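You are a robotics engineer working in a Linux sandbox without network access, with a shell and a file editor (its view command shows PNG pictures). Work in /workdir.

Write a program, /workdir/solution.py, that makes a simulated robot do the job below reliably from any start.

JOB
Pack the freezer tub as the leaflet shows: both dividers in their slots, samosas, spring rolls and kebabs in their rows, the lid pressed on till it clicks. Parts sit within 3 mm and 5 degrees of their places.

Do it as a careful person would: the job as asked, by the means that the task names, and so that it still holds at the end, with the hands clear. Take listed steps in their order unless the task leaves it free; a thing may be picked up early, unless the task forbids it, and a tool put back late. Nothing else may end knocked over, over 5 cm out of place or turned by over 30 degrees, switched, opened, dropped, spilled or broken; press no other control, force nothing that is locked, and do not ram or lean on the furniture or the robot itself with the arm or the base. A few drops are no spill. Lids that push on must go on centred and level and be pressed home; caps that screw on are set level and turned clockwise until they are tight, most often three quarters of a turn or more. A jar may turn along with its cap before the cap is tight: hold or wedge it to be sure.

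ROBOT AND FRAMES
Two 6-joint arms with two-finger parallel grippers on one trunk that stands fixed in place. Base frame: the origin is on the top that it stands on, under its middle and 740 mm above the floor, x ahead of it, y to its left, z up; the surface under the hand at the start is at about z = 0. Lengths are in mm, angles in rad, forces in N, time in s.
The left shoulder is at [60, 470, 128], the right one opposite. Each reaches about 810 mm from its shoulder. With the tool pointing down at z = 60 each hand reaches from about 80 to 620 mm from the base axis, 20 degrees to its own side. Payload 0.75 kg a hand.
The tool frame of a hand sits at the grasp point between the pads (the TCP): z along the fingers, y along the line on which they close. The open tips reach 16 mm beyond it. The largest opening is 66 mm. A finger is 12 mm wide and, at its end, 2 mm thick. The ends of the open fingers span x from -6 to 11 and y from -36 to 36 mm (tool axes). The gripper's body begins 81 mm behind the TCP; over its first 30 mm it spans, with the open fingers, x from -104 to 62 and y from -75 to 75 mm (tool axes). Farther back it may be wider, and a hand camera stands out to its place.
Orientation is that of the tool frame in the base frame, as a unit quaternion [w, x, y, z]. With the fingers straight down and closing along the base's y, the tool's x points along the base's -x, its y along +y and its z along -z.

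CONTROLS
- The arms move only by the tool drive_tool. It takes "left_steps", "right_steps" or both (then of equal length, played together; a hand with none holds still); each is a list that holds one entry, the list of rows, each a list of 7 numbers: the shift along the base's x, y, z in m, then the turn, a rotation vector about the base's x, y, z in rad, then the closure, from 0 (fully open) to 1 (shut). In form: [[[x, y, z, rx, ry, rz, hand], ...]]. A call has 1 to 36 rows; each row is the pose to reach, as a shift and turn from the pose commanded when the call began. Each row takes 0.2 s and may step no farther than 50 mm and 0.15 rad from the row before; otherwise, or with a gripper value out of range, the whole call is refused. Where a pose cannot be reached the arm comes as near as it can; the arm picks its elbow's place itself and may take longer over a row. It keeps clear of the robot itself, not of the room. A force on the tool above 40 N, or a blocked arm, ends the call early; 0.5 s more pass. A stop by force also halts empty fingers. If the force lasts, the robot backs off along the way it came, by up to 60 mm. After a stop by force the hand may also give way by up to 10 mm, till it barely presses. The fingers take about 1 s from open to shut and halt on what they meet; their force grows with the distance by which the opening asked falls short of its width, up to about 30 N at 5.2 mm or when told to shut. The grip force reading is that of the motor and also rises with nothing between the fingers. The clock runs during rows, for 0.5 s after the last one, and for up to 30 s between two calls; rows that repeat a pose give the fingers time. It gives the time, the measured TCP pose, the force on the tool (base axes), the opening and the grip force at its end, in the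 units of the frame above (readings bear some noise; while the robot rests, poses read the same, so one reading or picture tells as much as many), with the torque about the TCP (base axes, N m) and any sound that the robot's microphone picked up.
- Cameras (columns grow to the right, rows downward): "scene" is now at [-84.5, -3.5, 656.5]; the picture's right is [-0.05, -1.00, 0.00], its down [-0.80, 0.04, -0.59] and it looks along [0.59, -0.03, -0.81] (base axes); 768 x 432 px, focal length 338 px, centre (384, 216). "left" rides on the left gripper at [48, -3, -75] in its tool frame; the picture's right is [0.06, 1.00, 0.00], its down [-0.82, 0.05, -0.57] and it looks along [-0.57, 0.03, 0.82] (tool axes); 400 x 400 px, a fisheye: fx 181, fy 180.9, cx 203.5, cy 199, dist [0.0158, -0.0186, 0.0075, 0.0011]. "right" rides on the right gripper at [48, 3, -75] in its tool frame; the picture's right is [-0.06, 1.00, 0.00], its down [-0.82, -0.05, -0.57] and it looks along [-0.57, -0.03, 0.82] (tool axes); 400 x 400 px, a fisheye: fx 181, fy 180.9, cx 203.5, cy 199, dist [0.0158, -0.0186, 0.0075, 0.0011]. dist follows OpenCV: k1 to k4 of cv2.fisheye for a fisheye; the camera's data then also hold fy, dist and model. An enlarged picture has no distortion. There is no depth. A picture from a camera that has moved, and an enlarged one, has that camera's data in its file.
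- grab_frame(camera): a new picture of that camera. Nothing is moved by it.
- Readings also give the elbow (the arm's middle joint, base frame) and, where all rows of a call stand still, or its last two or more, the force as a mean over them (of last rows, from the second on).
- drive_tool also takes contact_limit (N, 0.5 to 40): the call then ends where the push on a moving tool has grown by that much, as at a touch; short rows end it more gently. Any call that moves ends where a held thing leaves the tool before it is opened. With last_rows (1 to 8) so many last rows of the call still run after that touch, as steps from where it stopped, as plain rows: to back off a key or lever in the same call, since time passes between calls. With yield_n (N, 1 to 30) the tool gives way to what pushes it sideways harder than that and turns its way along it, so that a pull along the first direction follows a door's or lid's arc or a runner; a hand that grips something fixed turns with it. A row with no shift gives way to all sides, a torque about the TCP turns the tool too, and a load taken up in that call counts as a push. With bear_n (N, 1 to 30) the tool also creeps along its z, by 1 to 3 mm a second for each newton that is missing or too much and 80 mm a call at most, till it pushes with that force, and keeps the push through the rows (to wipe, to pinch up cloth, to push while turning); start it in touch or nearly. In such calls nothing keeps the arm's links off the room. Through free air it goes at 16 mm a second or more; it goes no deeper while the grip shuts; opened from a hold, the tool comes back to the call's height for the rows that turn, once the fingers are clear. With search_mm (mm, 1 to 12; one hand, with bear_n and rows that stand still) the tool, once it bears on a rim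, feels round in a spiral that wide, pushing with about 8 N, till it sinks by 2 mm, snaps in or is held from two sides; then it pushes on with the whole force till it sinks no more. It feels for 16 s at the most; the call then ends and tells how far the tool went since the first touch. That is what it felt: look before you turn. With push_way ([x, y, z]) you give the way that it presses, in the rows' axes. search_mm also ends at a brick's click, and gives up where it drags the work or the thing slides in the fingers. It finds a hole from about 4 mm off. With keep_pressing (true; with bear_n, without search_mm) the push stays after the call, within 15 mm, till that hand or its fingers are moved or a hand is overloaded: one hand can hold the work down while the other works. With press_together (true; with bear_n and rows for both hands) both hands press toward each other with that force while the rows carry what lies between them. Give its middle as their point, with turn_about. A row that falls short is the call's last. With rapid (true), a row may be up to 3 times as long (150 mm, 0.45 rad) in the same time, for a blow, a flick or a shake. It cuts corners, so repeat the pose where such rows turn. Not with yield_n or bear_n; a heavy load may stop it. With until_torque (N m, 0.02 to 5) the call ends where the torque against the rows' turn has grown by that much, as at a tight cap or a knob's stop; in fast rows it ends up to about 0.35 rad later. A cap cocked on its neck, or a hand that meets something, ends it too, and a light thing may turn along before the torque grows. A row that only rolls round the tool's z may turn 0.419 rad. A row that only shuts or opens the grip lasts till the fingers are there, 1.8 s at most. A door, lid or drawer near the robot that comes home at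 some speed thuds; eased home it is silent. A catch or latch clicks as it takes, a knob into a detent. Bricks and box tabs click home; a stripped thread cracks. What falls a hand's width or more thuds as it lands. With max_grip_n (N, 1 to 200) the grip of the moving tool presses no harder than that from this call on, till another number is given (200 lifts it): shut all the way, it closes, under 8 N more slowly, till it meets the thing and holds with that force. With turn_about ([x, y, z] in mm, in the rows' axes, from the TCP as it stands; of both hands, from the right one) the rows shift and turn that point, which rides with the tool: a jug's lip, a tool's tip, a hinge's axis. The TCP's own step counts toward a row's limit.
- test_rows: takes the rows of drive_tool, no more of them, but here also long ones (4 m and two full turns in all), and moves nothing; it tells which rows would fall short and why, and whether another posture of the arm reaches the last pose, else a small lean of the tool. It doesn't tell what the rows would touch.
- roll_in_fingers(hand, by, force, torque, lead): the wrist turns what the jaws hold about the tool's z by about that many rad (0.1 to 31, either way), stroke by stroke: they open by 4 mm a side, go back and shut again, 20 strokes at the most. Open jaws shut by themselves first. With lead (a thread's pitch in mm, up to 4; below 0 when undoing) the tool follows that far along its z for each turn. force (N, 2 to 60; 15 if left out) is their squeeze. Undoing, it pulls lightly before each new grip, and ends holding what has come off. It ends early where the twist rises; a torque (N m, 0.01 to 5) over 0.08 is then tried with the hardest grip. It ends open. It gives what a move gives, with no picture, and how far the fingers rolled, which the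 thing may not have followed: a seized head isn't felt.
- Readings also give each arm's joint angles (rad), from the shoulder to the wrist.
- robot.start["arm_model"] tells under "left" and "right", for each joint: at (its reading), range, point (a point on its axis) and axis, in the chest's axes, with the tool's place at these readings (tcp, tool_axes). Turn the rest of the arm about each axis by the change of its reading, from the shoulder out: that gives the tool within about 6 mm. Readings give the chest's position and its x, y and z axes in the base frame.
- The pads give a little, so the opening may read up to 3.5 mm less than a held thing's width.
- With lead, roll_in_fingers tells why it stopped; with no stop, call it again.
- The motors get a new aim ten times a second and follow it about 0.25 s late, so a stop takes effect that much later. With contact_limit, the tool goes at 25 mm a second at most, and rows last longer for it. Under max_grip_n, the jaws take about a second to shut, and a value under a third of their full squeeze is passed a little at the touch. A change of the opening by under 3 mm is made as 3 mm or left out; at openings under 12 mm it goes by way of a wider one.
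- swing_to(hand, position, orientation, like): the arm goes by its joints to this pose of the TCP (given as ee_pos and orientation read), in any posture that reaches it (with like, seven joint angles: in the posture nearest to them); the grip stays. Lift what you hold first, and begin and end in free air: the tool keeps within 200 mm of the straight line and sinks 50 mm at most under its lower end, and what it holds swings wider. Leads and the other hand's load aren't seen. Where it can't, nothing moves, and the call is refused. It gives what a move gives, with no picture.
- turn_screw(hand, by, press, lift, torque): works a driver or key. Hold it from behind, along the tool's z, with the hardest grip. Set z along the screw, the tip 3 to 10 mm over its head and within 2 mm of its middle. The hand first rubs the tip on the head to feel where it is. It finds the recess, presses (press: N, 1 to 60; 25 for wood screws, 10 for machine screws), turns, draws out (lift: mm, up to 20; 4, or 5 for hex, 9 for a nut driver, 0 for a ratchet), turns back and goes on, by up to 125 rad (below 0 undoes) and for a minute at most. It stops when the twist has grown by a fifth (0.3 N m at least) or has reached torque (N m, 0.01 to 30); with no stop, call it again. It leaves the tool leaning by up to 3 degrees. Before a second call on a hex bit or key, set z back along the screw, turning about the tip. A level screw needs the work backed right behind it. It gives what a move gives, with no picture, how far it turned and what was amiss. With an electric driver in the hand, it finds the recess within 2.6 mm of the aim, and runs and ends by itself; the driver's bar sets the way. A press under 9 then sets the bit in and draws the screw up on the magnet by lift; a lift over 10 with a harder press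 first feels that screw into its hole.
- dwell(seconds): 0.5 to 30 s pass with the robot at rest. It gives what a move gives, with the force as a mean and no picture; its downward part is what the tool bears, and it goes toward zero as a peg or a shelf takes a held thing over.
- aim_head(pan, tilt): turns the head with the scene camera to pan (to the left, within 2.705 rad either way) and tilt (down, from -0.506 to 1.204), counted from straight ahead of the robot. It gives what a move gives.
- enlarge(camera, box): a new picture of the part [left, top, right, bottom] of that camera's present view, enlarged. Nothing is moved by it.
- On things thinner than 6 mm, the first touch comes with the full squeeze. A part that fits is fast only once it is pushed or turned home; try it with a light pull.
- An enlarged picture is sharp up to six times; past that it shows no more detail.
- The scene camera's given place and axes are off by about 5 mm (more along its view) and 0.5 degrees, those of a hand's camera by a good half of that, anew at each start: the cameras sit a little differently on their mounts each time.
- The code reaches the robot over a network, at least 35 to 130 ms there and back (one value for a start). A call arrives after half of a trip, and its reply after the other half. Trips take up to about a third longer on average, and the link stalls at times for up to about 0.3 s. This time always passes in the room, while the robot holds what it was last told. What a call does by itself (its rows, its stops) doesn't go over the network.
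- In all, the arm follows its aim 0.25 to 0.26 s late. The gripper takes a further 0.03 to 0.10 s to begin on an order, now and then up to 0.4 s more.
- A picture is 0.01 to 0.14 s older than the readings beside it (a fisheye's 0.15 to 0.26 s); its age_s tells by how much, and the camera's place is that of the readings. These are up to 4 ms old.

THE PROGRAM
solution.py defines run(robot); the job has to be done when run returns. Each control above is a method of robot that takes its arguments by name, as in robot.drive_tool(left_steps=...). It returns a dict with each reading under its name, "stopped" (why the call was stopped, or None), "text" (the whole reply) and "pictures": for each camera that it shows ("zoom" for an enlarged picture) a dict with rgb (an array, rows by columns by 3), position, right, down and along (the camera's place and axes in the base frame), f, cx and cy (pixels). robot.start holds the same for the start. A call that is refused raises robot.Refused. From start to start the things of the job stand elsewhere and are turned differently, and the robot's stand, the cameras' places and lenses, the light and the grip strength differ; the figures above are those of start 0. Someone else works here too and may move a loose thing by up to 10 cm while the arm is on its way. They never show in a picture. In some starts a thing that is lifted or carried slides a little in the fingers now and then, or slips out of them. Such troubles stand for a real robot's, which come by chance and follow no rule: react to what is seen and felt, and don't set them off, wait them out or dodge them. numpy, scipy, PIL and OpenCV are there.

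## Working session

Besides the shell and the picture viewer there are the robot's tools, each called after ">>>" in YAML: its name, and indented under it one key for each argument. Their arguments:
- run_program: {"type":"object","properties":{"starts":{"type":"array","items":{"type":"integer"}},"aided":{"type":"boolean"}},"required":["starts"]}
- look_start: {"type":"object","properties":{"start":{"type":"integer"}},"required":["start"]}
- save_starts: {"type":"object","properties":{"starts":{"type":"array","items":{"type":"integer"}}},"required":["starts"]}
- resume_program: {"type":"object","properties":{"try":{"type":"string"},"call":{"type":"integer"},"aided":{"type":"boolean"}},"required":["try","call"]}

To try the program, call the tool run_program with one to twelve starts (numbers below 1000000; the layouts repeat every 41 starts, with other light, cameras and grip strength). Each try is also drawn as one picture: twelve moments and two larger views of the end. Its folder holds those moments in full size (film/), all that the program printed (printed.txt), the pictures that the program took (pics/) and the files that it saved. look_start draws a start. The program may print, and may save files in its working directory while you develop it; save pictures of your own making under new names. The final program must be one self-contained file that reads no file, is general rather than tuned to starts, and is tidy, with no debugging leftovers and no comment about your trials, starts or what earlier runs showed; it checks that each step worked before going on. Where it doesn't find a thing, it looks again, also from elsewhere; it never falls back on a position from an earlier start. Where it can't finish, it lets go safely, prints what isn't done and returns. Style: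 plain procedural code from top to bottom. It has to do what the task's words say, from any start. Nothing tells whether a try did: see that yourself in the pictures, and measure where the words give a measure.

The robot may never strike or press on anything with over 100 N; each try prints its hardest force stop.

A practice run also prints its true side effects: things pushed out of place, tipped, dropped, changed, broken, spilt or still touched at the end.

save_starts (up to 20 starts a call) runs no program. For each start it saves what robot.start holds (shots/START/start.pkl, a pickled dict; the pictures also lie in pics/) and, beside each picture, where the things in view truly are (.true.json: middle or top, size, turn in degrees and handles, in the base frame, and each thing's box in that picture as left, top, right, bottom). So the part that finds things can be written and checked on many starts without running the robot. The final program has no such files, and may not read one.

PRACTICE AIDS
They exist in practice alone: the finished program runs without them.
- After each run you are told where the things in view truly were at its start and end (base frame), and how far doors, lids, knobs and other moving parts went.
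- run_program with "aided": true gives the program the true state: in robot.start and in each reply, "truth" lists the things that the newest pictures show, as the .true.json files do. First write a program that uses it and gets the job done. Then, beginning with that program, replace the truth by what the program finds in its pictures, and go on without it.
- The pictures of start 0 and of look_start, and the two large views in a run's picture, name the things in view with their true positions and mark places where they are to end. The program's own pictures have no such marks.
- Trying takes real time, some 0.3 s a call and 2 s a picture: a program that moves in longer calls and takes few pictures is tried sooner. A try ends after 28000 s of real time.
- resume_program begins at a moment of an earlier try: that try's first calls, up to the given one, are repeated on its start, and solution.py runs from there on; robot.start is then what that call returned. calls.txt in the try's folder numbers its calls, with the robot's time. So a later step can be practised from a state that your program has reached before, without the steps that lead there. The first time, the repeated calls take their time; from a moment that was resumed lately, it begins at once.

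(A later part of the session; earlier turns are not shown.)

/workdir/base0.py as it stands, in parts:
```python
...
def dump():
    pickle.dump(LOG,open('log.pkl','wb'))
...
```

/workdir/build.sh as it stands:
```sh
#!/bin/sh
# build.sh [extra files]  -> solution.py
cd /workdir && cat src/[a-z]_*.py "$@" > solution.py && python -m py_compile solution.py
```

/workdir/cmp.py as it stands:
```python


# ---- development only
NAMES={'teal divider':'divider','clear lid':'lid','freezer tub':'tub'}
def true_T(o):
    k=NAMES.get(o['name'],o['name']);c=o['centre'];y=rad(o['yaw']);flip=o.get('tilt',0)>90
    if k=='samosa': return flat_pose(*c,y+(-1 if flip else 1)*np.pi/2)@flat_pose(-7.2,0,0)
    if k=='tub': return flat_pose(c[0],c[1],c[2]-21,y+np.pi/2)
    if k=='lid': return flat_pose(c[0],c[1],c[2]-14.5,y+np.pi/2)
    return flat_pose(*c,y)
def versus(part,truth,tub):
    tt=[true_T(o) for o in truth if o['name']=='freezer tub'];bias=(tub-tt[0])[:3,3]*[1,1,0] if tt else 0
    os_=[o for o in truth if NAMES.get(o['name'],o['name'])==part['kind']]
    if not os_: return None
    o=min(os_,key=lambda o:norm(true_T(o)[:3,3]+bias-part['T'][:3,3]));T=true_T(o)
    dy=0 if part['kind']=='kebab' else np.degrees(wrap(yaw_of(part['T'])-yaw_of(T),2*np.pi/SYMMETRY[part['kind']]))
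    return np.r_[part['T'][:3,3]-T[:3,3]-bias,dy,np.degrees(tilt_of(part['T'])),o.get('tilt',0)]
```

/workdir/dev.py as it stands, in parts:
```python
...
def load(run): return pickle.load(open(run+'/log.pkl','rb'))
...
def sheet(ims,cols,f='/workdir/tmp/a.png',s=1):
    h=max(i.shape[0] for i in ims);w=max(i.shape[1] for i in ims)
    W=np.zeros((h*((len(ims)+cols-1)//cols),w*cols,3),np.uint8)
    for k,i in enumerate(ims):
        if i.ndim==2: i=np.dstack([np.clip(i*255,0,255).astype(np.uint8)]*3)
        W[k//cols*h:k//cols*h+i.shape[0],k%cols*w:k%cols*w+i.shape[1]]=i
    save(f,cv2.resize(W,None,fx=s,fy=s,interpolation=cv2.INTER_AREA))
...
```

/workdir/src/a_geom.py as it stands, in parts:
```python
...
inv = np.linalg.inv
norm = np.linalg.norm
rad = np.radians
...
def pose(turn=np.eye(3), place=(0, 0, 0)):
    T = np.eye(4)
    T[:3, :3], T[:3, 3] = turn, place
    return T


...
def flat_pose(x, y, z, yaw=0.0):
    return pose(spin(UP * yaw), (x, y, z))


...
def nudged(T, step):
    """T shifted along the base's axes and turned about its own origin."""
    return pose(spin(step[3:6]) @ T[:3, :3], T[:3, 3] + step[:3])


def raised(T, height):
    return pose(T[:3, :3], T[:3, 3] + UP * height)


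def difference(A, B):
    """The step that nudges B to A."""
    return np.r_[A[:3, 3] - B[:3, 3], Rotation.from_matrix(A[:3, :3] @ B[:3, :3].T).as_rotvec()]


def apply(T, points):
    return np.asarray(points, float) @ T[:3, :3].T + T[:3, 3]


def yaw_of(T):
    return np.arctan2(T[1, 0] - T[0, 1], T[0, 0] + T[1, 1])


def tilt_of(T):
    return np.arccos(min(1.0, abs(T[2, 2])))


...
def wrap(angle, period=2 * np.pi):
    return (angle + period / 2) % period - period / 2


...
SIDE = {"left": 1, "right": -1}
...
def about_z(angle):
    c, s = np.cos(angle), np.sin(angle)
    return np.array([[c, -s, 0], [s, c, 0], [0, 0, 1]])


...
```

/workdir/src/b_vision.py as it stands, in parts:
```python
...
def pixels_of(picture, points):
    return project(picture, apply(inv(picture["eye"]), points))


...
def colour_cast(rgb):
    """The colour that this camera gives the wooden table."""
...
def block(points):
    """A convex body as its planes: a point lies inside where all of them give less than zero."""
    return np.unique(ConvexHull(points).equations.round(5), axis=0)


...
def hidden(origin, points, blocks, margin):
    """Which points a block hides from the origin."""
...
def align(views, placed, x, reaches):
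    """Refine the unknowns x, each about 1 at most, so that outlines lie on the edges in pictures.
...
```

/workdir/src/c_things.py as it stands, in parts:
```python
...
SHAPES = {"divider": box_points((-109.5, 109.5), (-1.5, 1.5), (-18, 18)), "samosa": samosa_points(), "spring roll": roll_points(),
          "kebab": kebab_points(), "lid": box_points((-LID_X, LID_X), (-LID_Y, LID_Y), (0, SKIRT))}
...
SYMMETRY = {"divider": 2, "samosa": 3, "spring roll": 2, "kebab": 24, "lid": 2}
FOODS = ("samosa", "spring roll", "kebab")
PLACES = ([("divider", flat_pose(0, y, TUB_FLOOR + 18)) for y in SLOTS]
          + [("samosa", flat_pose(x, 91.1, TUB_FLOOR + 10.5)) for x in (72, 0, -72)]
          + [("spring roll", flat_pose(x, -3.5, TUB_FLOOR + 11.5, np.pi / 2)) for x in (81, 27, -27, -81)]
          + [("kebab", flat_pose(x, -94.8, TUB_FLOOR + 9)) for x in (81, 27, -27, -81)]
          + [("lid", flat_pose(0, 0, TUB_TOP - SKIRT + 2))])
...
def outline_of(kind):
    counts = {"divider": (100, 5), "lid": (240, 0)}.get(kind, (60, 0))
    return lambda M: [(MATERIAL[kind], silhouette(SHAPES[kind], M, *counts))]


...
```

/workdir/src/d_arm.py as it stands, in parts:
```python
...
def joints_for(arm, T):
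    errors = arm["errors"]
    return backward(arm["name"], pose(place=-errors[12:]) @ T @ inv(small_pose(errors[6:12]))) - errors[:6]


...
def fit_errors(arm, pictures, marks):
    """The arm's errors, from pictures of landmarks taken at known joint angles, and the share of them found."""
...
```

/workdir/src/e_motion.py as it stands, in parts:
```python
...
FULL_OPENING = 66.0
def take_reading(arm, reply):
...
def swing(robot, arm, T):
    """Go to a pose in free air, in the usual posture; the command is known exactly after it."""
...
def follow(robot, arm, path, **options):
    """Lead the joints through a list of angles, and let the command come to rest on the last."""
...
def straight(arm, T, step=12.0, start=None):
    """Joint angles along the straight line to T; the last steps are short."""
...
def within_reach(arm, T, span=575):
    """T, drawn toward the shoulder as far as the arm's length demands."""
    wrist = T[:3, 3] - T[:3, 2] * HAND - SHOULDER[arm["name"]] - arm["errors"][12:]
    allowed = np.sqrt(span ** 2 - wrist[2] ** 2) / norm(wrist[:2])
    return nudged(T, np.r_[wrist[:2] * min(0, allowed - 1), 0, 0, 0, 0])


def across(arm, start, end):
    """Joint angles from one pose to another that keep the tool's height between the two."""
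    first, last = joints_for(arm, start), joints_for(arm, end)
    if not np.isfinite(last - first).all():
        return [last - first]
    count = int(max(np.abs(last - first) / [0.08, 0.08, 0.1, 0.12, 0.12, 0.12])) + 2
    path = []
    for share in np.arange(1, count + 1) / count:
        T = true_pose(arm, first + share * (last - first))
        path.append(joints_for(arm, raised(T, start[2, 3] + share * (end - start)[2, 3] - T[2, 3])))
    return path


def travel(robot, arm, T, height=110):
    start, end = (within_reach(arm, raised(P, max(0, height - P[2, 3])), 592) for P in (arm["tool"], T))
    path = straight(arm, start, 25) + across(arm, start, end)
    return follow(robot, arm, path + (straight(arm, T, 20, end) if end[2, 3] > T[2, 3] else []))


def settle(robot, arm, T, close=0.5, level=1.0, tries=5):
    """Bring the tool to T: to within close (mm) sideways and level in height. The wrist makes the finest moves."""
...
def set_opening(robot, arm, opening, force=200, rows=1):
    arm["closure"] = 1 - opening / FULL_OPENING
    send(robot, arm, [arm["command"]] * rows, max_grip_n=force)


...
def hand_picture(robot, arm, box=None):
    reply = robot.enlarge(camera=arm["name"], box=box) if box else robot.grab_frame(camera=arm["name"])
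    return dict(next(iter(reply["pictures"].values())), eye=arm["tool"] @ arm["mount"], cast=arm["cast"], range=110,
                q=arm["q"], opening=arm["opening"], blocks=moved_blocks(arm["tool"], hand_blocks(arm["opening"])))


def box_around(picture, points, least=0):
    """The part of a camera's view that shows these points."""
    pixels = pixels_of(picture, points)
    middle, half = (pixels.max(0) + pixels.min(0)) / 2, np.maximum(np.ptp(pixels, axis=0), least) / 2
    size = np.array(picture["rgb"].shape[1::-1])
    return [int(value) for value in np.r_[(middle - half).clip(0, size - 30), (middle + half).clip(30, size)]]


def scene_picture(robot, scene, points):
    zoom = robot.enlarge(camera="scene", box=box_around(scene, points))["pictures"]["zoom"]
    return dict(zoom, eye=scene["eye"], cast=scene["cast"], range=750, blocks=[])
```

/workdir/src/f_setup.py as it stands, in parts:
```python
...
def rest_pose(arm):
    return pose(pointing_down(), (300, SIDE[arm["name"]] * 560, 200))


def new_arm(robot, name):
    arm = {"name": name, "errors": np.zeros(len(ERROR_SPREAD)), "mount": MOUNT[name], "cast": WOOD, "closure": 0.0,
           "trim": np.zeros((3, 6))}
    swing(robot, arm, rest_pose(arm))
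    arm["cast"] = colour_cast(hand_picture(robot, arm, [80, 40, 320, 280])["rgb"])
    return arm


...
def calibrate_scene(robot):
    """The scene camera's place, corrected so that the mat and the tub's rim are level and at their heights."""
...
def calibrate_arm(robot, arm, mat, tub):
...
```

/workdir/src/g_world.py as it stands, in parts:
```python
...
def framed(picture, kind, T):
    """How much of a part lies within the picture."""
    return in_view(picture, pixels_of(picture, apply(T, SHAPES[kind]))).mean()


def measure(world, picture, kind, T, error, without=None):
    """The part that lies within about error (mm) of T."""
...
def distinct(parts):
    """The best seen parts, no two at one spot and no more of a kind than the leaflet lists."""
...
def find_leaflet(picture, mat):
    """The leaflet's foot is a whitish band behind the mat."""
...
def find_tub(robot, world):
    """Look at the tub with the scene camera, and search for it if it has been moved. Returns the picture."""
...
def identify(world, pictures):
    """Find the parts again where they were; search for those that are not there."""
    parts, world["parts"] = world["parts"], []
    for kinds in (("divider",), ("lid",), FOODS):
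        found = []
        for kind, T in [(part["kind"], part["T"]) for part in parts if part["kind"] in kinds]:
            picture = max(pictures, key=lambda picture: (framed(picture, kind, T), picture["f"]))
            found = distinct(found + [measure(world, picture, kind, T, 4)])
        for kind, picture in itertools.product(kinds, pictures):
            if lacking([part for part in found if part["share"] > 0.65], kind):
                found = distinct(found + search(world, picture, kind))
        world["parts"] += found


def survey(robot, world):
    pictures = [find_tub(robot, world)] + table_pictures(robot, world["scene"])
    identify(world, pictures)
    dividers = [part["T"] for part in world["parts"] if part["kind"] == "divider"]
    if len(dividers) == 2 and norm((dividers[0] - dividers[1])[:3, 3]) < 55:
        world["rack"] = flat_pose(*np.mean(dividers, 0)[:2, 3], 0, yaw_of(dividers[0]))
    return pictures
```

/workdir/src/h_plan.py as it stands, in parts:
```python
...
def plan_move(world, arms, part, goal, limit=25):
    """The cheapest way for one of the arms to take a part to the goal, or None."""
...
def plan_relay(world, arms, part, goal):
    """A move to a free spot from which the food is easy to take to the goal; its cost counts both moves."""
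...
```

```bash
cd /workdir && python - <<'EOF'
import re
def sub(f,a,b):
    s=open(f).read();assert s.count(a)==1,(f,a,s.count(a));open(f,'w').write(s.replace(a,b))
sub('src/a_geom.py','''def difference(A, B):''','''def backed(tool, distance):
    return tool @ flat_pose(0, 0, -distance)


def difference(A, B):''')
sub('src/e_motion.py','''    """Joint angles from one pose to another that keep the tool's height between the two."""''','''    """Joint angles along the straight line between two poses; the tool turns the way that its joints allow."""''')
sub('src/e_motion.py','''        path.append(joints_for(arm, raised(T, start[2, 3] + share * (end - start)[2, 3] - T[2, 3])))''','''        path.append(joints_for(arm, within_reach(arm, pose(T[:3, :3], (start + share * (end - start))[:3, 3]), 592)))''')
sub('src/e_motion.py','''def scene_picture(robot''','''def close_up(robot, arm, points):
    return hand_picture(robot, arm, box_around(dict(arm["lens"], eye=arm["tool"] @ arm["mount"]), points))


def scene_picture(robot''')
sub('src/f_setup.py','''    arm["cast"] = colour_cast(hand_picture(robot, arm, [80, 40, 320, 280])["rgb"])
''','''    arm["lens"] = hand_picture(robot, arm)
    arm["cast"] = colour_cast(hand_picture(robot, arm, [80, 40, 320, 280])["rgb"])
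''')
sub('src/g_world.py','''        for kind, T in [(part["kind"], part["T"]) for part in parts if part["kind"] in kinds]:
            picture = max(pictures, key=lambda picture: (framed(picture, kind, T), picture["f"]))
            found = distinct(found + [measure(world, picture, kind, T, 4)])''','''        for part in [part for part in parts if part["kind"] in kinds]:
            picture = max(pictures, key=lambda picture: (framed(picture, part["kind"], part["T"]), picture["f"]))
            found = distinct(found + [part | measure(world, picture, part["kind"], part["T"], 4)])''')
EOF
python --version
cat >> src/f_setup.py <<'EOF'


def calibrate(robot, arms):
    """Calibrate the scene camera and both arms; an arm is done again if the tub was moved meanwhile."""
    scene, mat, tub, share = calibrate_scene(robot)
    world = {"scene": scene, "mat": mat, "tub": tub, "leaflet": find_leaflet(scene, mat), "parts": []}
    for arm in arms:
        for _ in range(3):
            tub = world["tub"]
            pictures = calibrate_arm(robot, arm, mat, tub)
            find_tub(robot, world)
            arm["errors"], share = fit_errors(arm, pictures, [(tub_outline, world["tub"]), (mat_outline, mat)])
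            take_reading(arm, arm["reply"])
            note(arm["name"], "calibrated", share, "tub moved", difference(world["tub"], tub)[:2], np.degrees(arm["errors"][:6]))  #D
            if share > 0.7 and norm((world["tub"] - tub)[:3, 3]) < 1.5:
                break
    return world
EOF
cat > src/i_act.py <<'EOF'


# ---------------------------------------------------------------- taking a part and putting it down

SQUEEZE = {"divider": 200, "lid": 200, "samosa": 4, "spring roll": 4, "kebab": 4}


def part_picture(robot, arm, kind, T, margin):
    if kind not in FOODS:
        return hand_picture(robot, arm)
    return close_up(robot, arm, apply(T, SHAPES[kind] * (1 + margin / 25)))


def take(robot, world, move):
    """Grasp a part and lift it. Returns its pose in the tool's frame, or None."""
    arm, part, grasp = move["arm"], move["part"], move["grasp"]
    kind, T = part["kind"], move["start"]
    if not travel(robot, arm, backed(T @ grasp["tool"], 55)):
        return None
    picture = part_picture(robot, arm, kind, T, 20)
    seen = measure(world, picture, kind, T, 9, part)
    note("  seen", seen["share"], difference(seen["T"], T) * DEG); show("seen", picture, kind, seen["T"])  #D
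    if seen["share"] < 0.55:
        return None
    tool = pose(T[:3, :3] if kind == "kebab" else about_z(yaw_of(seen["T"]) - yaw_of(T)) @ T[:3, :3], seen["T"][:3, 3]) @ grasp["tool"]
    set_opening(robot, arm, min(FULL_OPENING, max(14, grasp["width"] + PICK_PLAY)), rows=2)
    if not (follow(robot, arm, straight(arm, backed(tool, 30)) + straight(arm, backed(tool, 1), 8, backed(tool, 30))) and settle(robot, arm, tool, 1.0, 1.0, 3)):
        note("  not reached", difference(tool, arm["tool"]) * DEG)  #D
        follow(robot, arm, straight(arm, backed(tool, 55)))
        return None
    set_opening(robot, arm, 0, SQUEEZE[kind], rows=3)
    held = inv(arm["tool"]) @ seen["T"]
    held[1, 3] = inv(grasp["tool"])[1, 3]
    note("  gripped", arm["opening"], "of", grasp["width"], "miss", difference(tool, arm["tool"]) * DEG, arm["reply"][arm["name"] + "_grasp_force"], arm["force"])  #D
    if abs(arm["opening"] - grasp["width"] + 1.5) > 4.5 or not follow(robot, arm, straight(arm, raised(arm["tool"], 45))):
        return None
    return held


def sight_tub(picture, tub):
    """The tub's pose by the reckoning of the arm that took the picture."""
    spread = np.array([3, 3, 1.5, 0.005, 0.005, 0.012])
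    x, share = align([(picture, tub_outline)], lambda x: [inv(nudged(picture["eye"], x * spread)) @ tub], np.zeros(6), (7, 5, 3, 2, 1.5))
    return picture["eye"] @ inv(nudged(picture["eye"], x * spread)) @ tub, share


def sight_held(picture, arm, kind, held):
    """A held part's pose in the tool's frame: it may have slid along the pads and turned between them."""
    M = inv(arm["mount"])
    for reaches, spread in (((8, 6, 4, 3), [4, 0.7, 3, 0.03, 0.06, 0.06]), ((3, 2, 1.5, 1), [2, 0.5, 1.5, 0.02, 0.03, 0.03])):
        spread = np.array(spread) * (1 if kind in FOODS else [1, 1, 1, 0.2, 0.2, 0.2])
        x, share = align([(picture, outline_of(kind))], lambda x: [M @ nudged(held, x * spread)], np.zeros(6), reaches)
        held = nudged(held, x * spread)
    return held, share


def put_food(robot, world, move, held):
    arm, kind, goal = move["arm"], move["part"]["kind"], move["goal"]
    tool = raised(goal @ move["grasp"]["tool"], move["drop"])
    if not travel(robot, arm, raised(tool, 48 - move["drop"])):
        return False
    if not move.get("aside"):
        picture = hand_picture(robot, arm)
        picture["blocks"] += [block(apply(arm["tool"] @ held, SHAPES[kind]))]
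        tub, share = sight_tub(picture, world["tub"])
        note("  tub", share, difference(tub @ inv(world["tub"]) @ goal, goal) * DEG); show("tub", picture, "tub", tub)  #D
        goal = tub @ inv(world["tub"]) @ goal
    picture = part_picture(robot, arm, kind, arm["tool"] @ held, 10)
    before = held  #D
    held, share = sight_held(picture, arm, kind, held)
    note("  held", share, difference(held, before) * DEG, arm["opening"]); show("held", picture, kind, arm["tool"] @ held)  #D
    lying = tool @ held
    turn = 0 if kind == "kebab" else wrap(yaw_of(goal) - yaw_of(lying))
    lying = pose(about_z(turn) @ lying[:3, :3], goal[:3, 3])
    lying = raised(lying, apply(goal, SHAPES[kind])[:, 2].min() - apply(lying, SHAPES[kind])[:, 2].min() + move["drop"])
    tool = lying @ inv(held)
    above = raised(tool, 46 - move["drop"])
    follow(robot, arm, straight(arm, above) + straight(arm, raised(tool, 1), 8, above))
    settle(robot, arm, tool)
    note("  release", difference(tool, arm["tool"]) * DEG, "tilt", np.degrees(tilt_of(lying)), arm["force"])  #D
    set_opening(robot, arm, max(arm["opening"], move["grasp"]["width"]) + RELEASE_PLAY, rows=3)
    follow(robot, arm, straight(arm, backed(arm["tool"], 55), 8))
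    move["part"]["T"] = move["goal"]
    return True


def park(robot, arm):
    travel(robot, arm, rest_pose(arm))
    arm["closure"] = 0
    set_opening(robot, arm, FULL_OPENING)
    swing(robot, arm, rest_pose(arm))
EOF
cat > tap.py <<'EOF'


# ---- development only
import pickle,time,traceback
DEG=np.array([1,1,1,57.3,57.3,57.3])
np.set_printoptions(precision=1,suppress=True,linewidth=170)
def note(*a):
    with open('notes.txt','a') as f: print('%4d'%(len(TAP.log)-1),*[round(float(v),2) if isinstance(v,(float,np.floating)) else v for v in a],file=f)
def show(name,p,kind,T):
    im=np.ascontiguousarray(p['rgb']).copy()
    outline=tub_outline if kind=='tub' else outline_of(kind)
    for _,e in outline(inv(p['eye'])@T):
        P=apply(T,e[:,:3]);h=hidden(p['eye'][:3,3],P,p['blocks'],1)
        for q,hh in zip(pixels_of(p,P),h):
            if abs(q).max()<3000: cv2.circle(im,tuple(int(v) for v in q.round()),1,(0,0,255) if hh else (255,0,0),-1)
    cv2.imwrite('v%04d_%s.jpg'%(len(TAP.log)-1,name),im[...,::-1])
def keep(*a):
    thin=lambda d:{k:v for k,v in d.items() if not(isinstance(v,np.ndarray) and v.size>5000 and k!='rgb')}
    arms,world=a
    arms=[dict(x,lens=dict(thin(x['lens']),rgb=np.zeros((400,400,0))),reply=TAP.thin(x['reply'])) for x in arms]
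    pickle.dump((arms,dict(world,scene=dict(thin(world['scene']),rgb=np.zeros((432,768,0))))),open('state%04d.pkl'%(len(TAP.log)-1),'wb'))
class Tap:
    def __init__(s,robot): s.r=robot;s.start=robot.start;s.Refused=robot.Refused;s.log=[('start',{},s.thin(robot.start))];s.truth=robot.start.get('truth');s.n=0
    def thin(s,r): return dict(r,pictures={k:{a:b for a,b in v.items() if a!='rgb'} for k,v in r.get('pictures',{}).items()})
    def __getattr__(s,name):
        def call(**kw):
            try: r=getattr(s.r,name)(**kw)
            except s.Refused as e:
                s.log.append((name,kw,{'refused':str(e)}));raise
            s.log.append((name,kw,s.thin(r)))
            if r.get('truth'): s.truth=r['truth']
            if r.get('pictures'): s.n+=1
            if r.get('stopped'): note('   STOPPED',r['stopped'])
            for k in r:
                if 'sound' in k and r[k]: note('   SOUND',r[k])
            return r
        return call
_run=run
def run(robot):
    global TAP
    TAP=Tap(robot)
    try: _run(TAP)
    except Exception: print(traceback.format_exc()[-1200:])
    finally: pickle.dump(TAP.log,open('log.pkl','wb'));print('calls',len(TAP.log),'pics',TAP.n,'cpu',round(time.process_time()))
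EOF
cat >> cmp.py <<'EOF'
def report(world,kinds=None):
    """truth and measured error of each part near a place, in the tub frame"""
    truth=[o for l in TAP.log[-3:] for o in l[2].get('truth',[])]
    tt=[true_T(o) for o in truth if o['name']=='freezer tub']
    if not tt: return
    tt=tt[0]
    for kind,place in PLACES:
        if kinds and kind not in kinds: continue
        def err(T,tub):
            D=inv(tub)@T
            return np.r_[(D-place)[:3,3],0 if kind=='kebab' else np.degrees(wrap(yaw_of(D)-yaw_of(place),2*np.pi/SYMMETRY[kind]))]
        es=[(err(true_T(o),tt),o.get('tilt',0)) for o in truth if NAMES.get(o['name'],o['name'])==kind]
        ms=[(err(p['T'],world['tub']),p['share']) for p in world['parts'] if p['kind']==kind]
        if not es: continue
        e=min(es,key=lambda e:norm(e[0][:3]))
        if norm(e[0][:3])<20: note('    =',kind,place[:2,3],'true',*e,'scene',*(min(ms,key=lambda e:norm(e[0][:3])) if ms else ()))
EOF
cat > x7.py <<'EOF'
def run(robot):
    arms=[new_arm(robot,n) for n in SIDE]
    world=calibrate(robot,arms)
    survey(robot,world);keep(arms,world)
    done=[]
    for kind,place in PLACES[2:13]:
        for attempt in range(3):
            goal=world['tub']@place
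            loose=[p for p in world['parts'] if p['kind']==kind and not p.get('done')]
            moves=[m for m in (plan_move(world,arms,p,goal) for p in loose if tilt_of(p['T'])<rad(8)) if m]
            move=min(moves,key=lambda m:m['cost'],default=None)
            if not move or move['cost']>13:
                for p in loose:
                    if p.get('relayed'): continue
                    r=plan_relay(world,arms,p,goal)
                    if r and (not move or r['onward']+2.5<move['cost']): move=r;break
            if not move: note('no move',kind);break
            g=move['grasp']
            note(kind,place[:2,3],move['arm']['name'],'from',move['start'][:3,3],'cost',move['cost'],'drop',move['drop'],'lean',np.degrees(tilt_of(g['tool'])),'aside' if move.get('aside') else '')
            held=take(robot,world,move)
            ok=held is not None and put_food(robot,world,move,held)
            if ok: move['part']['relayed' if move.get('aside') else 'done']=True
            park(robot,move['arm'])
            survey(robot,world);keep(arms,world)
            if ok and not move.get('aside'): report(world,[kind]);break
    report(world)
EOF
./build.sh cmp.py x7.py tap.py
```

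```text
Python 3.13.15
```

>>> run_program:
  starts: [0,2,8]
  aided: true

```text
start 0: the program ran to its end; ended at 711 s after 404 calls; force stops 5, the hardest at 59 N; side effects: none; picture: runs/016_start0/film.png
truly, at the start (base frame, mm): freezer tub middle [402.0, -8.0, 33.0], turned -90.0 degrees; teal divider middle [245.0, -8.0, 38.0], turned -90.0 degrees; teal divider middle [205.0, -8.0, 38.0], turned -90.0 degrees; samosa middle [146.0, 318.0, 11.0], turned -133.0 degrees; samosa middle [397.0, 280.0, 23.0], turned -31.0 degrees; samosa middle [534.0, 360.0, 14.0], turned 36.0 degrees; spring roll middle [435.0, 380.0, 24.0], turned -87.0 degrees; spring roll middle [355.0, 393.0, 24.0], turned -88.0 degrees; spring roll middle [153.0, 148.0, 12.0], turned -115.0 degrees; spring roll middle [306.0, 267.0, 24.0], turned -93.0 degrees; kebab middle [465.0, 187.0, 21.0], turned -90.0 degrees; kebab middle [385.0, 187.0, 21.0], turned -20.0 degrees; kebab middle [155.0, 63.0, 9.0], turned 179.0 degrees; kebab middle [237.0, 274.0, 21.0], turned -31.0 degrees; clear lid middle [378.0, -304.0, 27.0], turned 0.0 degrees; yellow napkin middle [386.0, -594.0, 18.0], its own corners [[355.0, -617.0, 1.0], [272.0, -558.0, 13.0], [461.0, -622.0, 18.0], [483.0, -660.0, 1.0]], 20% lying open
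truly, at the end (base frame, mm): freezer tub middle [402.0, -8.0, 33.0], turned -90.0 degrees; teal divider middle [245.0, -8.0, 38.0], turned -90.0 degrees; teal divider middle [205.0, -8.0, 38.0], turned -90.0 degrees; samosa middle [146.0, 318.0, 11.0], turned -133.0 degrees; samosa middle [469.0, 91.0, 27.0], turned 30.0 degrees; samosa middle [535.0, 360.0, 14.0], turned 35.0 degrees; spring roll middle [432.0, 379.0, 24.0], turned -86.0 degrees; spring roll middle [399.0, 335.0, 24.0], turned -86.0 degrees; spring roll middle [483.0, -13.0, 28.0], turned -93.0 degrees; spring roll middle [320.0, -9.0, 28.0], turned -89.0 degrees; kebab middle [429.0, -102.0, 25.0], turned -134.0 degrees; kebab middle [320.0, -102.0, 25.0], turned -65.0 degrees; kebab middle [482.0, -103.0, 25.0], turned 164.0 degrees; kebab middle [375.0, -101.0, 25.0], turned -105.0 degrees; clear lid middle [378.0, -304.0, 27.0], turned 0.0 degrees; yellow napkin middle [386.0, -594.0, 18.0], its own corners [[355.0, -617.0, 1.0], [272.0, -558.0, 13.0], [461.0, -622.0, 18.0], [483.0, -660.0, 1.0]], 20% lying open
calls 405 pics 133 cpu 21

start 2: the program ran to its end; ended at 628 s after 333 calls; force stops 0; side effects: none; picture: runs/016_start2/film.png
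truly, at the start (base frame, mm): freezer tub middle [402.0, -8.0, 33.0], turned -90.0 degrees; teal divider middle [245.0, -8.0, 38.0], turned -90.0 degrees; teal divider middle [205.0, -8.0, 38.0], turned -90.0 degrees; samosa middle [253.0, 276.0, 23.0], turned -82.0 degrees; samosa middle [366.0, 291.0, 23.0], turned 27.0 degrees; samosa middle [468.0, 317.0, 23.0], turned 77.0 degrees; spring roll middle [516.0, 419.0, 24.0], turned -102.0 degrees; spring roll middle [552.0, 287.0, 12.0], turned 107.0 degrees; spring roll middle [271.0, 386.0, 24.0], turned -88.0 degrees; spring roll middle [132.0, 306.0, 12.0], turned 61.0 degrees; kebab middle [465.0, 187.0, 21.0], turned -90.0 degrees; kebab middle [396.0, 173.0, 21.0], turned -112.0 degrees; kebab middle [116.0, 177.0, 9.0], turned 69.0 degrees; kebab middle [140.0, 22.0, 9.0], turned -119.0 degrees; clear lid middle [309.0, -293.0, 27.0], turned 180.0 degrees; yellow napkin middle [386.0, -594.0, 18.0], its own corners [[355.0, -617.0, 1.0], [272.0, -558.0, 13.0], [461.0, -622.0, 18.0], [483.0, -660.0, 1.0]], 20% lying open
truly, at the end (base frame, mm): freezer tub middle [402.0, -8.0, 33.0], turned -90.0 degrees; teal divider middle [245.0, -8.0, 38.0], turned -90.0 degrees; teal divider middle [205.0, -8.0, 38.0], turned -90.0 degrees; samosa middle [410.0, 84.0, 27.0], turned -89.0 degrees; samosa middle [470.0, 90.0, 27.0], turned 30.0 degrees; samosa middle [326.0, 91.0, 27.0], turned 30.0 degrees; spring roll middle [482.0, -8.0, 28.0], turned 92.0 degrees; spring roll middle [429.0, -11.0, 28.0], turned 91.0 degrees; spring roll middle [376.0, -10.0, 28.0], turned -89.0 degrees; spring roll middle [322.0, -9.0, 28.0], turned 91.0 degrees; kebab middle [376.0, -103.0, 25.0], turned -179.0 degrees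; kebab middle [321.0, -102.0, 25.0], turned -156.0 degrees; kebab middle [482.0, -102.0, 25.0], turned -51.0 degrees; kebab middle [428.0, -104.0, 25.0], turned -58.0 degrees; clear lid middle [309.0, -293.0, 27.0], turned 180.0 degrees; yellow napkin middle [386.0, -594.0, 18.0], its own corners [[355.0, -617.0, 1.0], [272.0, -558.0, 13.0], [461.0, -622.0, 18.0], [483.0, -660.0, 1.0]], 20% lying open
calls 334 pics 113 cpu 22

start 8: the program ran to its end; ended at 655 s after 337 calls; force stops 0; side effects: none; picture: runs/016_start8/film.png
truly, at the start (base frame, mm): freezer tub middle [401.0, -109.0, 33.0], turned -91.0 degrees; teal divider middle [244.0, -107.0, 38.0], turned -91.0 degrees; teal divider middle [204.0, -106.0, 38.0], turned -91.0 degrees; samosa middle [233.0, 200.0, 23.0], turned -120.0 degrees; samosa middle [383.0, 185.0, 23.0], turned 98.0 degrees; samosa middle [565.0, 222.0, 10.0], turned -136.0 degrees; spring roll middle [516.0, 298.0, 24.0], turned 31.0 degrees; spring roll middle [395.0, 276.0, 24.0], turned -25.0 degrees; spring roll middle [176.0, 305.0, 22.0], turned -153.0 degrees; spring roll middle [113.0, 57.0, 12.0], turned -135.0 degrees; kebab middle [466.0, 86.0, 21.0], turned -91.0 degrees; kebab middle [386.0, 87.0, 21.0], turned -21.0 degrees; kebab middle [195.0, 92.0, 21.0], turned -8.0 degrees; kebab middle [155.0, 208.0, 9.0], turned 65.0 degrees; clear lid middle [346.0, -400.0, 27.0], turned -1.0 degrees; yellow napkin middle [386.0, -694.0, 18.0], its own corners [[355.0, -717.0, 1.0], [272.0, -658.0, 13.0], [461.0, -722.0, 18.0], [483.0, -760.0, 1.0]], 20% lying open
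truly, at the end (base frame, mm): freezer tub middle [401.0, -109.0, 33.0], turned -91.0 degrees; teal divider middle [244.0, -107.0, 38.0], turned -91.0 degrees; teal divider middle [204.0, -106.0, 38.0], turned -91.0 degrees; samosa middle [326.0, -23.0, 27.0], turned 149.0 degrees; samosa middle [398.0, -9.0, 27.0], turned 29.0 degrees; samosa middle [467.0, -11.0, 26.0], turned -150.0 degrees; spring roll middle [426.0, -104.0, 28.0], turned -88.0 degrees; spring roll middle [373.0, -106.0, 28.0], turned -89.0 degrees; spring roll middle [321.0, -113.0, 28.0], turned -91.0 degrees; spring roll middle [480.0, -111.0, 28.0], turned 88.0 degrees; kebab middle [372.0, -203.0, 25.0], turned 179.0 degrees; kebab middle [426.0, -203.0, 25.0], turned -111.0 degrees; kebab middle [481.0, -204.0, 25.0], turned -54.0 degrees; kebab middle [319.0, -203.0, 25.0], turned -146.0 degrees; clear lid middle [346.0, -400.0, 27.0], turned -1.0 degrees; yellow napkin middle [386.0, -694.0, 18.0], its own corners [[355.0, -717.0, 1.0], [272.0, -658.0, 13.0], [461.0, -722.0, 18.0], [483.0, -760.0, 1.0]], 20% lying open
calls 338 pics 106 cpu 17
```

```bash
cd /workdir && cut -c1-190 runs/016_start2/notes.txt | head -90
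```

```text
  36 left calibrated 0.66 tub moved [ 0. -0.] [ 1.7 -0.8  1.1 -4.8 -1.9  2.4]
  60 left calibrated 0.83 tub moved [-0.  0.] [ 2.4 -0.4  0.5 -5.6 -1.6  2.8]
  84 right calibrated 0.82 tub moved [-0.  0.] [-0.4 -0.2 -0.4  4.4 -2.1 -0.4]
  87 samosa [72.  91.1] left from [358.  294.3  22.6] cost 0.88 drop 1 lean 0.0 
  89   seen 1.0 [-0.8  0.3  2.3  0.   0.  -0.4]
  94   gripped 49.6 of 51.54 miss [-0.1 -0.  -0.5  0.3  0.1  0.1] 4.2 [-0.5  0.5 -0.2]
  97   tub 0.97 [ 1.4 -0.5  0.1  0.  -0.  -0.1]
  98   held 0.98 [-1.   0.4  3.  -0.1 -1.1 -0.3] 49.7
 102   release [ 0.5  0.1  0.4 -0.  -0.  -0. ] tilt 0.93 [-4.   3.6 -1.3]
 110     = samosa [72.  91.1] true [-0.4  0.7  2.   0. ] 0 scene [ 1.9  0.5  0.2 -0.3] 0.97
 110 samosa [ 0.  91.1] left from [233.2 283.2  22.5] cost 0.0 drop 1 lean 0.0 
 112   seen 0.97 [-0.5  1.9  2.8 -0.1  0.   0. ]
 116   gripped 50.7 of 51.54 miss [ 0.1 -0.2 -0.2 -0.1  0.1 -0.1] 3.5 [ 1.1 -0.6 -0.3]
 119   tub 0.99 [-0.  -0.2 -0.  -0.1 -0.1 -0.1]
 120   held 1.0 [-1.5 -0.1  5.2 -0.5  0.7  0.7] 50.6
 124   release [-0.2  0.4  0.3 -0.1  0.1 -0.2] tilt 0.66 [ 2.9 -4.3  1.4]
 132     = samosa [72.  91.1] true [-0.4  0.7  2.   0. ] 0 scene [ 1.7  0.5  0.2 -0.2] 0.95
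 132     = samosa [ 0.  91.1] true [0.8 0.8 2.  1. ] 0 scene [1.6 0.4 0.2 0.6] 0.93
 132 samosa [-72.   91.1] left from [463.5 327.5  22.6] cost 0.0 drop 1 lean 0.0 
 134   seen 1.0 [ 0.4 -0.7  2.5 -0.  -0.   0.5]
 139   gripped 49.7 of 51.54 miss [-0.3 -0.4 -0.6 -0.2  0.2 -0.2] 4.8 [ 1.7 -0.1  0.6]
 142   tub 0.99 [ 0.   0.4  0.1  0.1 -0.3  0.1]
 143   held 1.0 [-1.  -0.2  3.5  0.4 -2.   0.3] 49.6
 147   release [-0.4  0.   0.7 -0.   0.  -0.1] tilt 2.2 [ 1.2 -1.6 -0.2]
 155     = samosa [72.  91.1] true [-0.4  0.7  2.   0. ] 0 scene [ 1.8  0.6  0.2 -0.2] 0.93
 155     = samosa [ 0.  91.1] true [0.8 0.8 2.  1. ] 0 scene [1.9 0.4 0.1 0.6] 0.95
 155     = samosa [-72.   91.1] true [-0.4  1.7  2.   0. ] 0 scene [1.8 1.1 0.  0.5] 1.0
 155 spring roll [81.  -3.5] left from [502.7 432.1  23.5] cost 4.73 drop 1 lean 21.26 
 157   seen 1.0 [-0.5  0.3  0.4  0.6  0.   1.2]
 161   gripped 25.9 of 27.25 miss [-0.2  0.6 -0.5  0.1 -0.   0.1] 3.0 [-0.1 -0.6  1.3]
 165   tub 1.0 [-0.5 -0.7  0.3 -0.  -0.  -0.3]
 166   held 0.78 [-0.1  0.   5.9  0.6 -5.9 -0.5] 23.9
 172   release [-0.5 -0.4 -0.5 -0.1  0.1 -0.1] tilt 6.54 [ 2.1 -3.6  0.5]
 180     = spring roll [81.  -3.5] true [-1.   3.5  2.   2. ] 0 scene [0.6 3.4 0.3 1.6] 1.0
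 180 spring roll [27.  -3.5] left from [541.2 301.1  11.5] cost 1.78 drop 1 lean 16.0 
 182   seen 0.97 [-0.8 -3.2 -0.7 -0.4 -0.1  0.2]
 185   gripped 24.3 of 26.8 miss [-0.1 -0.4 -0.4  0.  -0.2 -0.1] 2.8 [ 1.8 -1.3 -0.4]
 188   tub 0.98 [ 0.2 -1.2 -0.1 -0.  -0.   0. ]
 189   held 0.85 [ 0.1  0.1  2.3 -0.5 -5.   1. ] 24.3
 195   release [ 0.4  0.5  0.3 -0.1 -0.1  0.1] tilt 5.52 [ 3.1 -4.   0.7]
 203     = spring roll [81.  -3.5] true [-1.   3.5  2.   2. ] 0 scene [0.8 3.4 0.1 1.3] 0.97
 203     = spring roll [27.  -3.5] true [0.  0.5 2.  1. ] 0 scene [2.1 0.9 0.3 0.9] 0.97
 203 spring roll [-27.   -3.5] left from [257.2 395.5  23.4] cost 0.83 drop 1 lean 8.0 
 205   seen 0.98 [ 0.1 -0.7 -0.4  0.3 -0.1  0.6]
 208   gripped 24.4 of 26.8 miss [-0.6 -0.  -0.9 -0.  -0.   0.3] 2.9 [ 0.8 -0.4 -0.3]
 211   tub 1.0 [ 0.2 -0.3 -0.  -0.  -0.  -0. ]
 212   held 0.89 [ 0.3  0.1  5.1 -1.  -5.3  1.4] 24.4
 218   release [-0.2 -0.3  1.4 -0.   0.1  0. ] tilt 5.22 [ 4.2 -4.3  0.3]
 226     = spring roll [81.  -3.5] true [-1.   3.5  2.   2. ] 0 scene [0.6 3.4 0.3 1.8] 0.97
 226     = spring roll [27.  -3.5] true [0.  0.5 2.  1. ] 0 scene [2.3 0.9 0.3 0.7] 0.92
 226     = spring roll [-27.   -3.5] true [1.  1.5 2.  1. ] 0 scene [2.2 1.7 0.4 0.9] 0.93
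 226 spring roll [-81.   -3.5] left from [120.5 314.   11.2] cost 2.36 drop 1 lean 8.0 
 228   seen 1.0 [-0.9  0.6 -1.   0.1  0.1  0.5]
 232   gripped 23.8 of 26.75 miss [-0.5  0.6  0.2  0.2  0.1  0.1] 5.3 [ 0.6 -1.6  0.3]
 235   tub 1.0 [ 0.   0.8  0.5  0.  -0.1 -0.1]
 236   held 0.84 [ 0.1 -0.7  3.1  0.8 -8.   2.2] 23.8
 242   release [ 0.2 -1.1 -1.2 -0.2 -0.2 -0. ] tilt 8.12 [-0.1  1.  -1.3]
 250     = spring roll [81.  -3.5] true [-1.   3.5  2.   2. ] 0 scene [0.6 3.4 0.3 1.5] 0.98
 250     = spring roll [27.  -3.5] true [0.  0.5 2.  1. ] 0 scene [2.3 0.9 0.3 0.2] 0.95
 250     = spring roll [-27.   -3.5] true [1.  1.5 2.  1. ] 0 scene [2.6 1.7 0.3 1.1] 0.88
 250     = spring roll [-81.   -3.5] true [1.  2.5 2.  1. ] 180 scene [ 2.7  2.6 -0.1  0.7] 1.0
 250 kebab [ 81.  -94.8] right from [104.9 183.2   9.5] cost 2.23 drop 1 lean 24.0 
 252   seen 0.97 [-0.6 -2.1  0.   0.2  0.2  0. ]
 256   gripped 38.9 of 40.85 miss [-0.5 -0.6 -0.4 -0.2 -0.3  0. ] 5.8 [-0.7  1.4 -0.3]
 260   tub 1.0 [ 0.7  0.9 -0.   0.1  0.   0. ]
 261   held 1.0 [-1.   0.2  2.5 -0.3 -1.4  0.5] 38.9
 262   release [ 0.1  0.3 -0.7 -0.1 -0.1  0.3] tilt 1.44 [2.9 2.8 0.5]
 270     = kebab [ 81.  -94.8] true [-1.   0.8  1.5  0. ] 0 scene [ 1.4  0.3 -0.   0. ] 1.0
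 270 kebab [ 27.  -94.8] right from [130.8  29.1   9.4] cost 0.0 drop 1 lean 0.0 
 272   seen 1.0 [ 0.7 -0.3 -0.1  0.   0.1  0. ]
 276   gripped 38.7 of 40.85 miss [ 0.2  0.1 -0.6 -0.1 -0.   0.1] 5.4 [-0.6 -1.4  0.6]
 279   tub 0.97 [-0.9 -0.3  1.3  0.1  0.   0.1]
 280   held 0.96 [ 0.1 -0.1  1.4  0.3 -0.7  0.7] 38.7
 283   release [-0.1  0.2 -0.5 -0.1 -0.1  0.1] tilt 0.7 [-0.7 -1.6 -1. ]
 291     = kebab [ 81.  -94.8] true [-1.   0.8  1.5  0. ] 0 scene [ 1.3  0.3 -0.1  0. ] 1.0
 291     = kebab [ 27.  -94.8] true [-1.  -1.2  1.5  0. ] 0 scene [ 0.4 -1.3 -0.1  0. ] 0.97
 291 kebab [-27.  -94.8] left from [454.5 198.8  20.7] cost 2.58 drop 1 lean 24.0 
 293   seen 0.95 [-0.9  0.   1.4  0.2 -0.3  0. ]
 297   gripped 38.9 of 40.85 miss [ 0.8 -0.2  0.7  0.1  0.  -0. ] 5.7 [0.5 0.3 0.3]
 300   tub 0.98 [-0.6 -0.2  0.2 -0.  -0.1 -0.1]
 301   held 0.87 [ 0.3  0.1 -0.5  0.6 -0.6 -0.9] 38.9
 304   release [-0.  -0.3 -0.5  0.  -0.  -0. ] tilt 1.31 [ 1.6 -2.8  1.3]
 312     = kebab [ 81.  -94.8] true [-1.   0.8  1.5  0. ] 0 scene [1.3 0.2 0.  0. ] 1.0
 312     = kebab [ 27.  -94.8] true [-1.  -1.2  1.5  0. ] 0 scene [ 0.3 -1.4 -0.1  0. ] 0.97
 312     = kebab [-27.  -94.8] true [ 1.  -0.2  1.5  0. ] 0 scene [ 2.  -0.4 -0.2  0. ] 0.93
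 312 kebab [-81.  -94.8] left from [385.5 183.8  20.7] cost 7.59 drop 1 lean 17.89 
 314   seen 0.95 [-0.6  0.7  1.2  0.1 -0.3  0. ]
 318   gripped 38.9 of 40.69 miss [ 0.8  0.5  0.   0.  -0.1 -0.1] 2.8 [ 1.8 -1.1 -0.2]
 321   tub 0.99 [-1.3  0.3  0.6 -0.1 -0.2 -0.2]
 322   held 0.82 [ 0.2 -0.5  0.4  0.1 -0.5  0.2] 38.9
```

```bash
cd /workdir && cut -c1-170 runs/016_start0/notes.txt | head -48; grep = runs/016_start8/notes.txt | tail -11
```

```text
  36 left calibrated 0.8 tub moved [-0.  0.] [ 0.4  0.2 -0.5 -0.2 -1.  -1.7]
  60 right calibrated 0.83 tub moved [0. 0.] [ 0.8 -1.   1.8  1.8  0.1  0.3]
  63 samosa [72.  91.1] left from [390.1 278.4  22.7] cost 0.75 drop 1 lean 0.0 
  65   seen 0.98 [ 1.1 -1.1  2.1  0.   0.  -0.9]
  69   gripped 50.5 of 51.54 miss [-0.2  0.3 -0.8  0.1 -0.   0.1] 3.6 [-0.8  0.7  0.9]
  72   tub 0.92 [ 0.2 -0.2  0.  -0.  -0.  -0.1]
  73   held 1.0 [-0.6  0.6  2.3  0.2  0.3 -0.5] 50.5
  75   release [-0.1  0.1  0.5 -0.2  0.2  0.1] tilt 0.42 [-1.9  2.3 -0.5]
  83     = samosa [72.  91.1] true [-1.4  1.7  2.   0. ] 0 scene [ 0.4  0.8  0.5 -0.3] 0.98
  83 samosa [ 0.  91.1] left from [137.2 326.3  10.7] cost 0.0 drop 1 lean 0.0 
  85   seen 1.0 [ 0.6 -0.6  1.7  0.1  0.  -0.7]
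  90   not reached [  0.1  -0.1 -14.5  -0.   -0.1  -0.3]
  97 samosa [ 0.  91.1] left from [137.1 326.4  10.7] cost 0.0 drop 1 lean 0.0 
  99   seen 1.0 [ 0.5 -0.7  1.7  0.  -0.  -0.5]
 104   not reached [  1.   -1.8 -18.5  -0.3  -0.1   0.1]
 111 samosa [ 0.  91.1] left from [137.  326.1  10.7] cost 0.0 drop 1 lean 0.0 
 113   seen 1.0 [ 0.6 -0.5  2.   0.  -0.  -0.5]
 118   not reached [  2.   -2.4 -19.2  -0.6  -0.3   0.5]
 125 samosa [-72.   91.1] left from [137.1 326.1  10.7] cost 0.0 drop 1 lean 0.0 
 127   seen 1.0 [ 0.5 -0.5  1.9  0.1 -0.  -0.5]
 132   not reached [  3.4  -3.9 -23.1  -0.7  -0.9   0. ]
 139 samosa [-72.   91.1] left from [137.  326.3  10.8] cost 0.0 drop 1 lean 0.0 
 141   seen 1.0 [ 0.4 -0.5  2.   0.1 -0.  -0.6]
 146   not reached [  4.5  -5.6 -26.4  -1.3  -0.7   0.2]
 153 samosa [-72.   91.1] left from [136.9 326.1  10.8] cost 0.0 drop 1 lean 0.0 
 155   seen 1.0 [ 0.8 -0.6  2.1  0.1  0.  -0.4]
 160   not reached [  3.6  -6.1 -29.4  -1.2  -0.6   0.1]
 167 spring roll [81.  -3.5] left from [152.2 151.8  11.6] cost 5.56 drop 1 lean 21.26 
 169   seen 0.95 [-0.3 -3.   0.1  0.1 -0.1 -0.7]
 171    STOPPED stopped in row 8 (left hand): the force on the tool passed its limit at 48 N (the readings are from after the stop); the commanded pose is now the measure
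 171   not reached [ 4.2 -8.2  1.7 -0.6 -0.7  0.9]
 178 spring roll [81.  -3.5] left from [147.1 153.4  11.6] cost 5.56 drop 1 lean 21.26 
 180   seen 1.0 [-0.  -3.4 -0.6 -0.1 -0.   0.2]
 182    STOPPED stopped in row 9 (left hand): the force on the tool passed its limit at 59 N (the readings are from after the stop); the commanded pose is now the measure
 182   not reached [  2.3 -10.6   0.9  -0.8   0.   -0.2]
 189 spring roll [81.  -3.5] right from [144.  154.3  11.5] cost 4.86 drop 1 lean 17.89 
 191   seen 0.95 [-3.2 -3.3  0.6 -0.  -0.1  0.3]
 197   gripped 24.8 of 26.94 miss [ 0.9  0.2 -0.2  0.2 -0.1 -0.2] 2.8 [ 0.5 -3.3 -0.1]
 200   tub 0.93 [-0.7  3.   1.7  0.3 -0.  -0.3]
 201   held 0.77 [-0.3 -0.1  4.6 -0.2 -7.2 -1.3] 24.8
 207   release [ 0.6  0.4  0.2  0.2 -0.1 -0.2] tilt 7.19 [-0.6 -0.8 -1. ]
 215     = spring roll [81.  -3.5] true [ 0.  -1.5  2.  -3. ] 0 scene [ 1.5 -1.7  0.3 -3.4] 1.0
 215 spring roll [27.  -3.5] left from [351.6 398.4  23.6] cost 1.62 drop 1 lean 16.0 
 217   seen 0.0 [-0.   0.1 -0.1 -0.  -0.   0. ]
 223 spring roll [27.  -3.5] left from [432.  386.4  23.4] cost 1.62 drop 1 lean 16.0 
 225   seen 1.0 [ 0.8 -2.4  2.5  0.2  0.  -1.1]
 227    STOPPED stopped in row 10 (left hand): the force on the tool passed its limit at 46 N (the readings are from after the stop); the commanded pose is now the measur
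 227   not reached [ 6.7 -5.2  6.3  0.3 -1.2 -1.5]
 337     = samosa [72.  91.1] true [-4.   1.9  1.   1. ] 177 scene [-1.4  0.4 -0.2  1.7] 0.93
 337     = samosa [ 0.  91.1] true [-1.1  2.6  2.   0. ] 0 scene [ 1.   1.6  0.2 -0.6] 0.97
 337     = samosa [-72.   91.1] true [-0.9 -0.2  2.  -0. ] 0 scene [1.8 0.4 0.  0.2] 0.97
 337     = spring roll [81.  -3.5] true [-2.   2.9  2.  -1. ] 0 scene [ 0.7  1.7  0.2 -2.1] 0.97
 337     = spring roll [27.  -3.5] true [-2.1  8.9  2.   3. ] 0 scene [0.2 8.2 0.1 3.4] 0.93
 337     = spring roll [-27.   -3.5] true [-1.  6.  2.  2.] 0 scene [1.2 5.3 0.2 1.1] 0.88
 337     = spring roll [-81.   -3.5] true [ 1.1 -1.9  2.   0. ] 0 scene [ 3.4 -2.8 -0.1 -0.6] 1.0
 337     = kebab [ 81.  -94.8] true [0.6 1.2 1.5 0. ] 0 scene [ 2.9 -0.6 -0.2  0. ] 0.92
 337     = kebab [ 27.  -94.8] true [-0.4  1.3  1.5  0. ] 0 scene [ 0.8 -0.2 -0.4  0. ] 0.93
 337     = kebab [-27.  -94.8] true [-0.4  0.3  1.5  0. ] 0 scene [ 0.8 -0.6 -0.4  0. ] 0.83
 337     = kebab [-81.  -94.8] true [ 0.7 -0.6  1.5  0. ] 0 scene [ 1.1 -1.2 -0.2  0. ] 0.97
```

```bash
cd /workdir && python - <<'EOF'
from dev import *
L=load('runs/016_start0')
for i in (84,87,88):
    print(i,L[i][0],L[i][2]['text'][:700].replace('\n',' | '));print()
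print([k for k in L[87][2]])
fs=sorted(glob.glob('runs/016_start2/v*.jpg'))
pick=[f for f in fs if any(('%04d'%n) in f for n in (112,119,120,205,211,212,228,236,252,261,314,322))]
sheet([cv2.imread(f)[...,::-1] for f in pick],4,s=0.9)
EOF
```

```text
84 drive_tool time: 161.5 | left_ee_pos: [146.7, 321.2, 76.3] | left_orientation: [-0.007, 0.925, 0.38, 0.001] | left_force: [1.6, -2.5, 0.7] | left_torque: [0.12, 0.07, 0.03] | left_gripper_width: 65.6 | left_grasp_force: 0.1 | left_joint angles: [1.049, -0.487, 0.0, 2.562, -0.005, 1.08, -1.312] | left_elbow: [16.1, 546.0, 420.9] | right_ee_pos: [299.3, -559.6, 201.3] | right_orientation: [0.001, 0.0, 1.0, -0.002] | right_force: [0.6, -0.1, 0.2] | right_torque: [-0.01, -0.01, 0.02] | right_gripper_width: 65.9 | right_grasp_force: 0.2 | right_joint angles: [-0.356, -0.339, 0.0, 2.009, -0.002, 1.47, -0.358] | right_elbow: [18.9, -455.1, 431.0] | left joints allow a turn about the tool's z of: [1.745, -4.363] | chest position: [0.1, -0.2, 128

87 drive_tool time: 164.8 | left_ee_pos: [146.8, 320.9, 37.6] | left_orientation: [-0.01, 0.927, 0.375, -0.001] | left_force: [1.3, -0.4, 1.8] | left_torque: [0.12, 0.09, -0.02] | left_gripper_width: 60.5 | left_grasp_force: 0.1 | left_joint angles: [1.047, -0.374, 0.0, 2.639, -0.003, 0.897, -1.326] | left_elbow: [32.7, 517.2, 428.9] | left hand out of reach, approached as far as the arm can: row 7 (row 7: the arm would meet the robot's body; short by 6.0 mm and 0.0 rad) | right_ee_pos: [299.3, -559.6, 201.3] | right_orientation: [0.001, -0.001, 1.0, -0.002] | right_force: [0.5, -0.3, -0.1] | right_torque: [-0.02, -0.01, 0.04] | right_gripper_width: 65.9 | right_grasp_force: 0.0 | right_joint angles: [-0.356, -0.339, 0.0, 2.009, -0.002,

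88 drive_tool time: 165.6 | left_ee_pos: [146.7, 321.3, 37.2] | left_orientation: [-0.01, 0.927, 0.375, -0.001] | left_force: [1.3, -1.0, 1.3] | left_torque: [0.1, 0.06, 0.02] | left_gripper_width: 60.5 | left_grasp_force: 0.0 | left_joint angles: [1.047, -0.374, 0.0, 2.641, -0.003, 0.895, -1.326] | left_elbow: [32.7, 517.2, 428.9] | left hand out of reach, approached as far as the arm can: row 1 (row 1: the arm would meet the robot's body; short by 7.0 mm and 0.017 rad) | right_ee_pos: [299.3, -559.6, 201.3] | right_orientation: [0.001, -0.001, 1.0, -0.002] | right_force: [-0.3, -0.1, 0.4] | right_torque: [-0.01, -0.01, 0.04] | right_gripper_width: 65.9 | right_grasp_force: 0.0 | right_joint angles: [-0.356, -0.339, 0.0, 2.009, -0.002,

['stopped', 'text', 'time', 'left_ee_pos', 'left_orientation', 'left_force', 'left_torque', 'left_gripper_width', 'left_grasp_force', 'left_joint angles', 'left_elbow', 'left hand out of reach, approached as far as the arm can', 'right_ee_pos', 'right_orientation', 'right_force', 'right_torque', 'right_gripper_width', 'right_grasp_force', 'right_joint angles', 'right_elbow', "left joints allow a turn about the tool's z of", 'chest position', 'chest axes', 'head pan, tilt', 'truth', 'pictures']
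```

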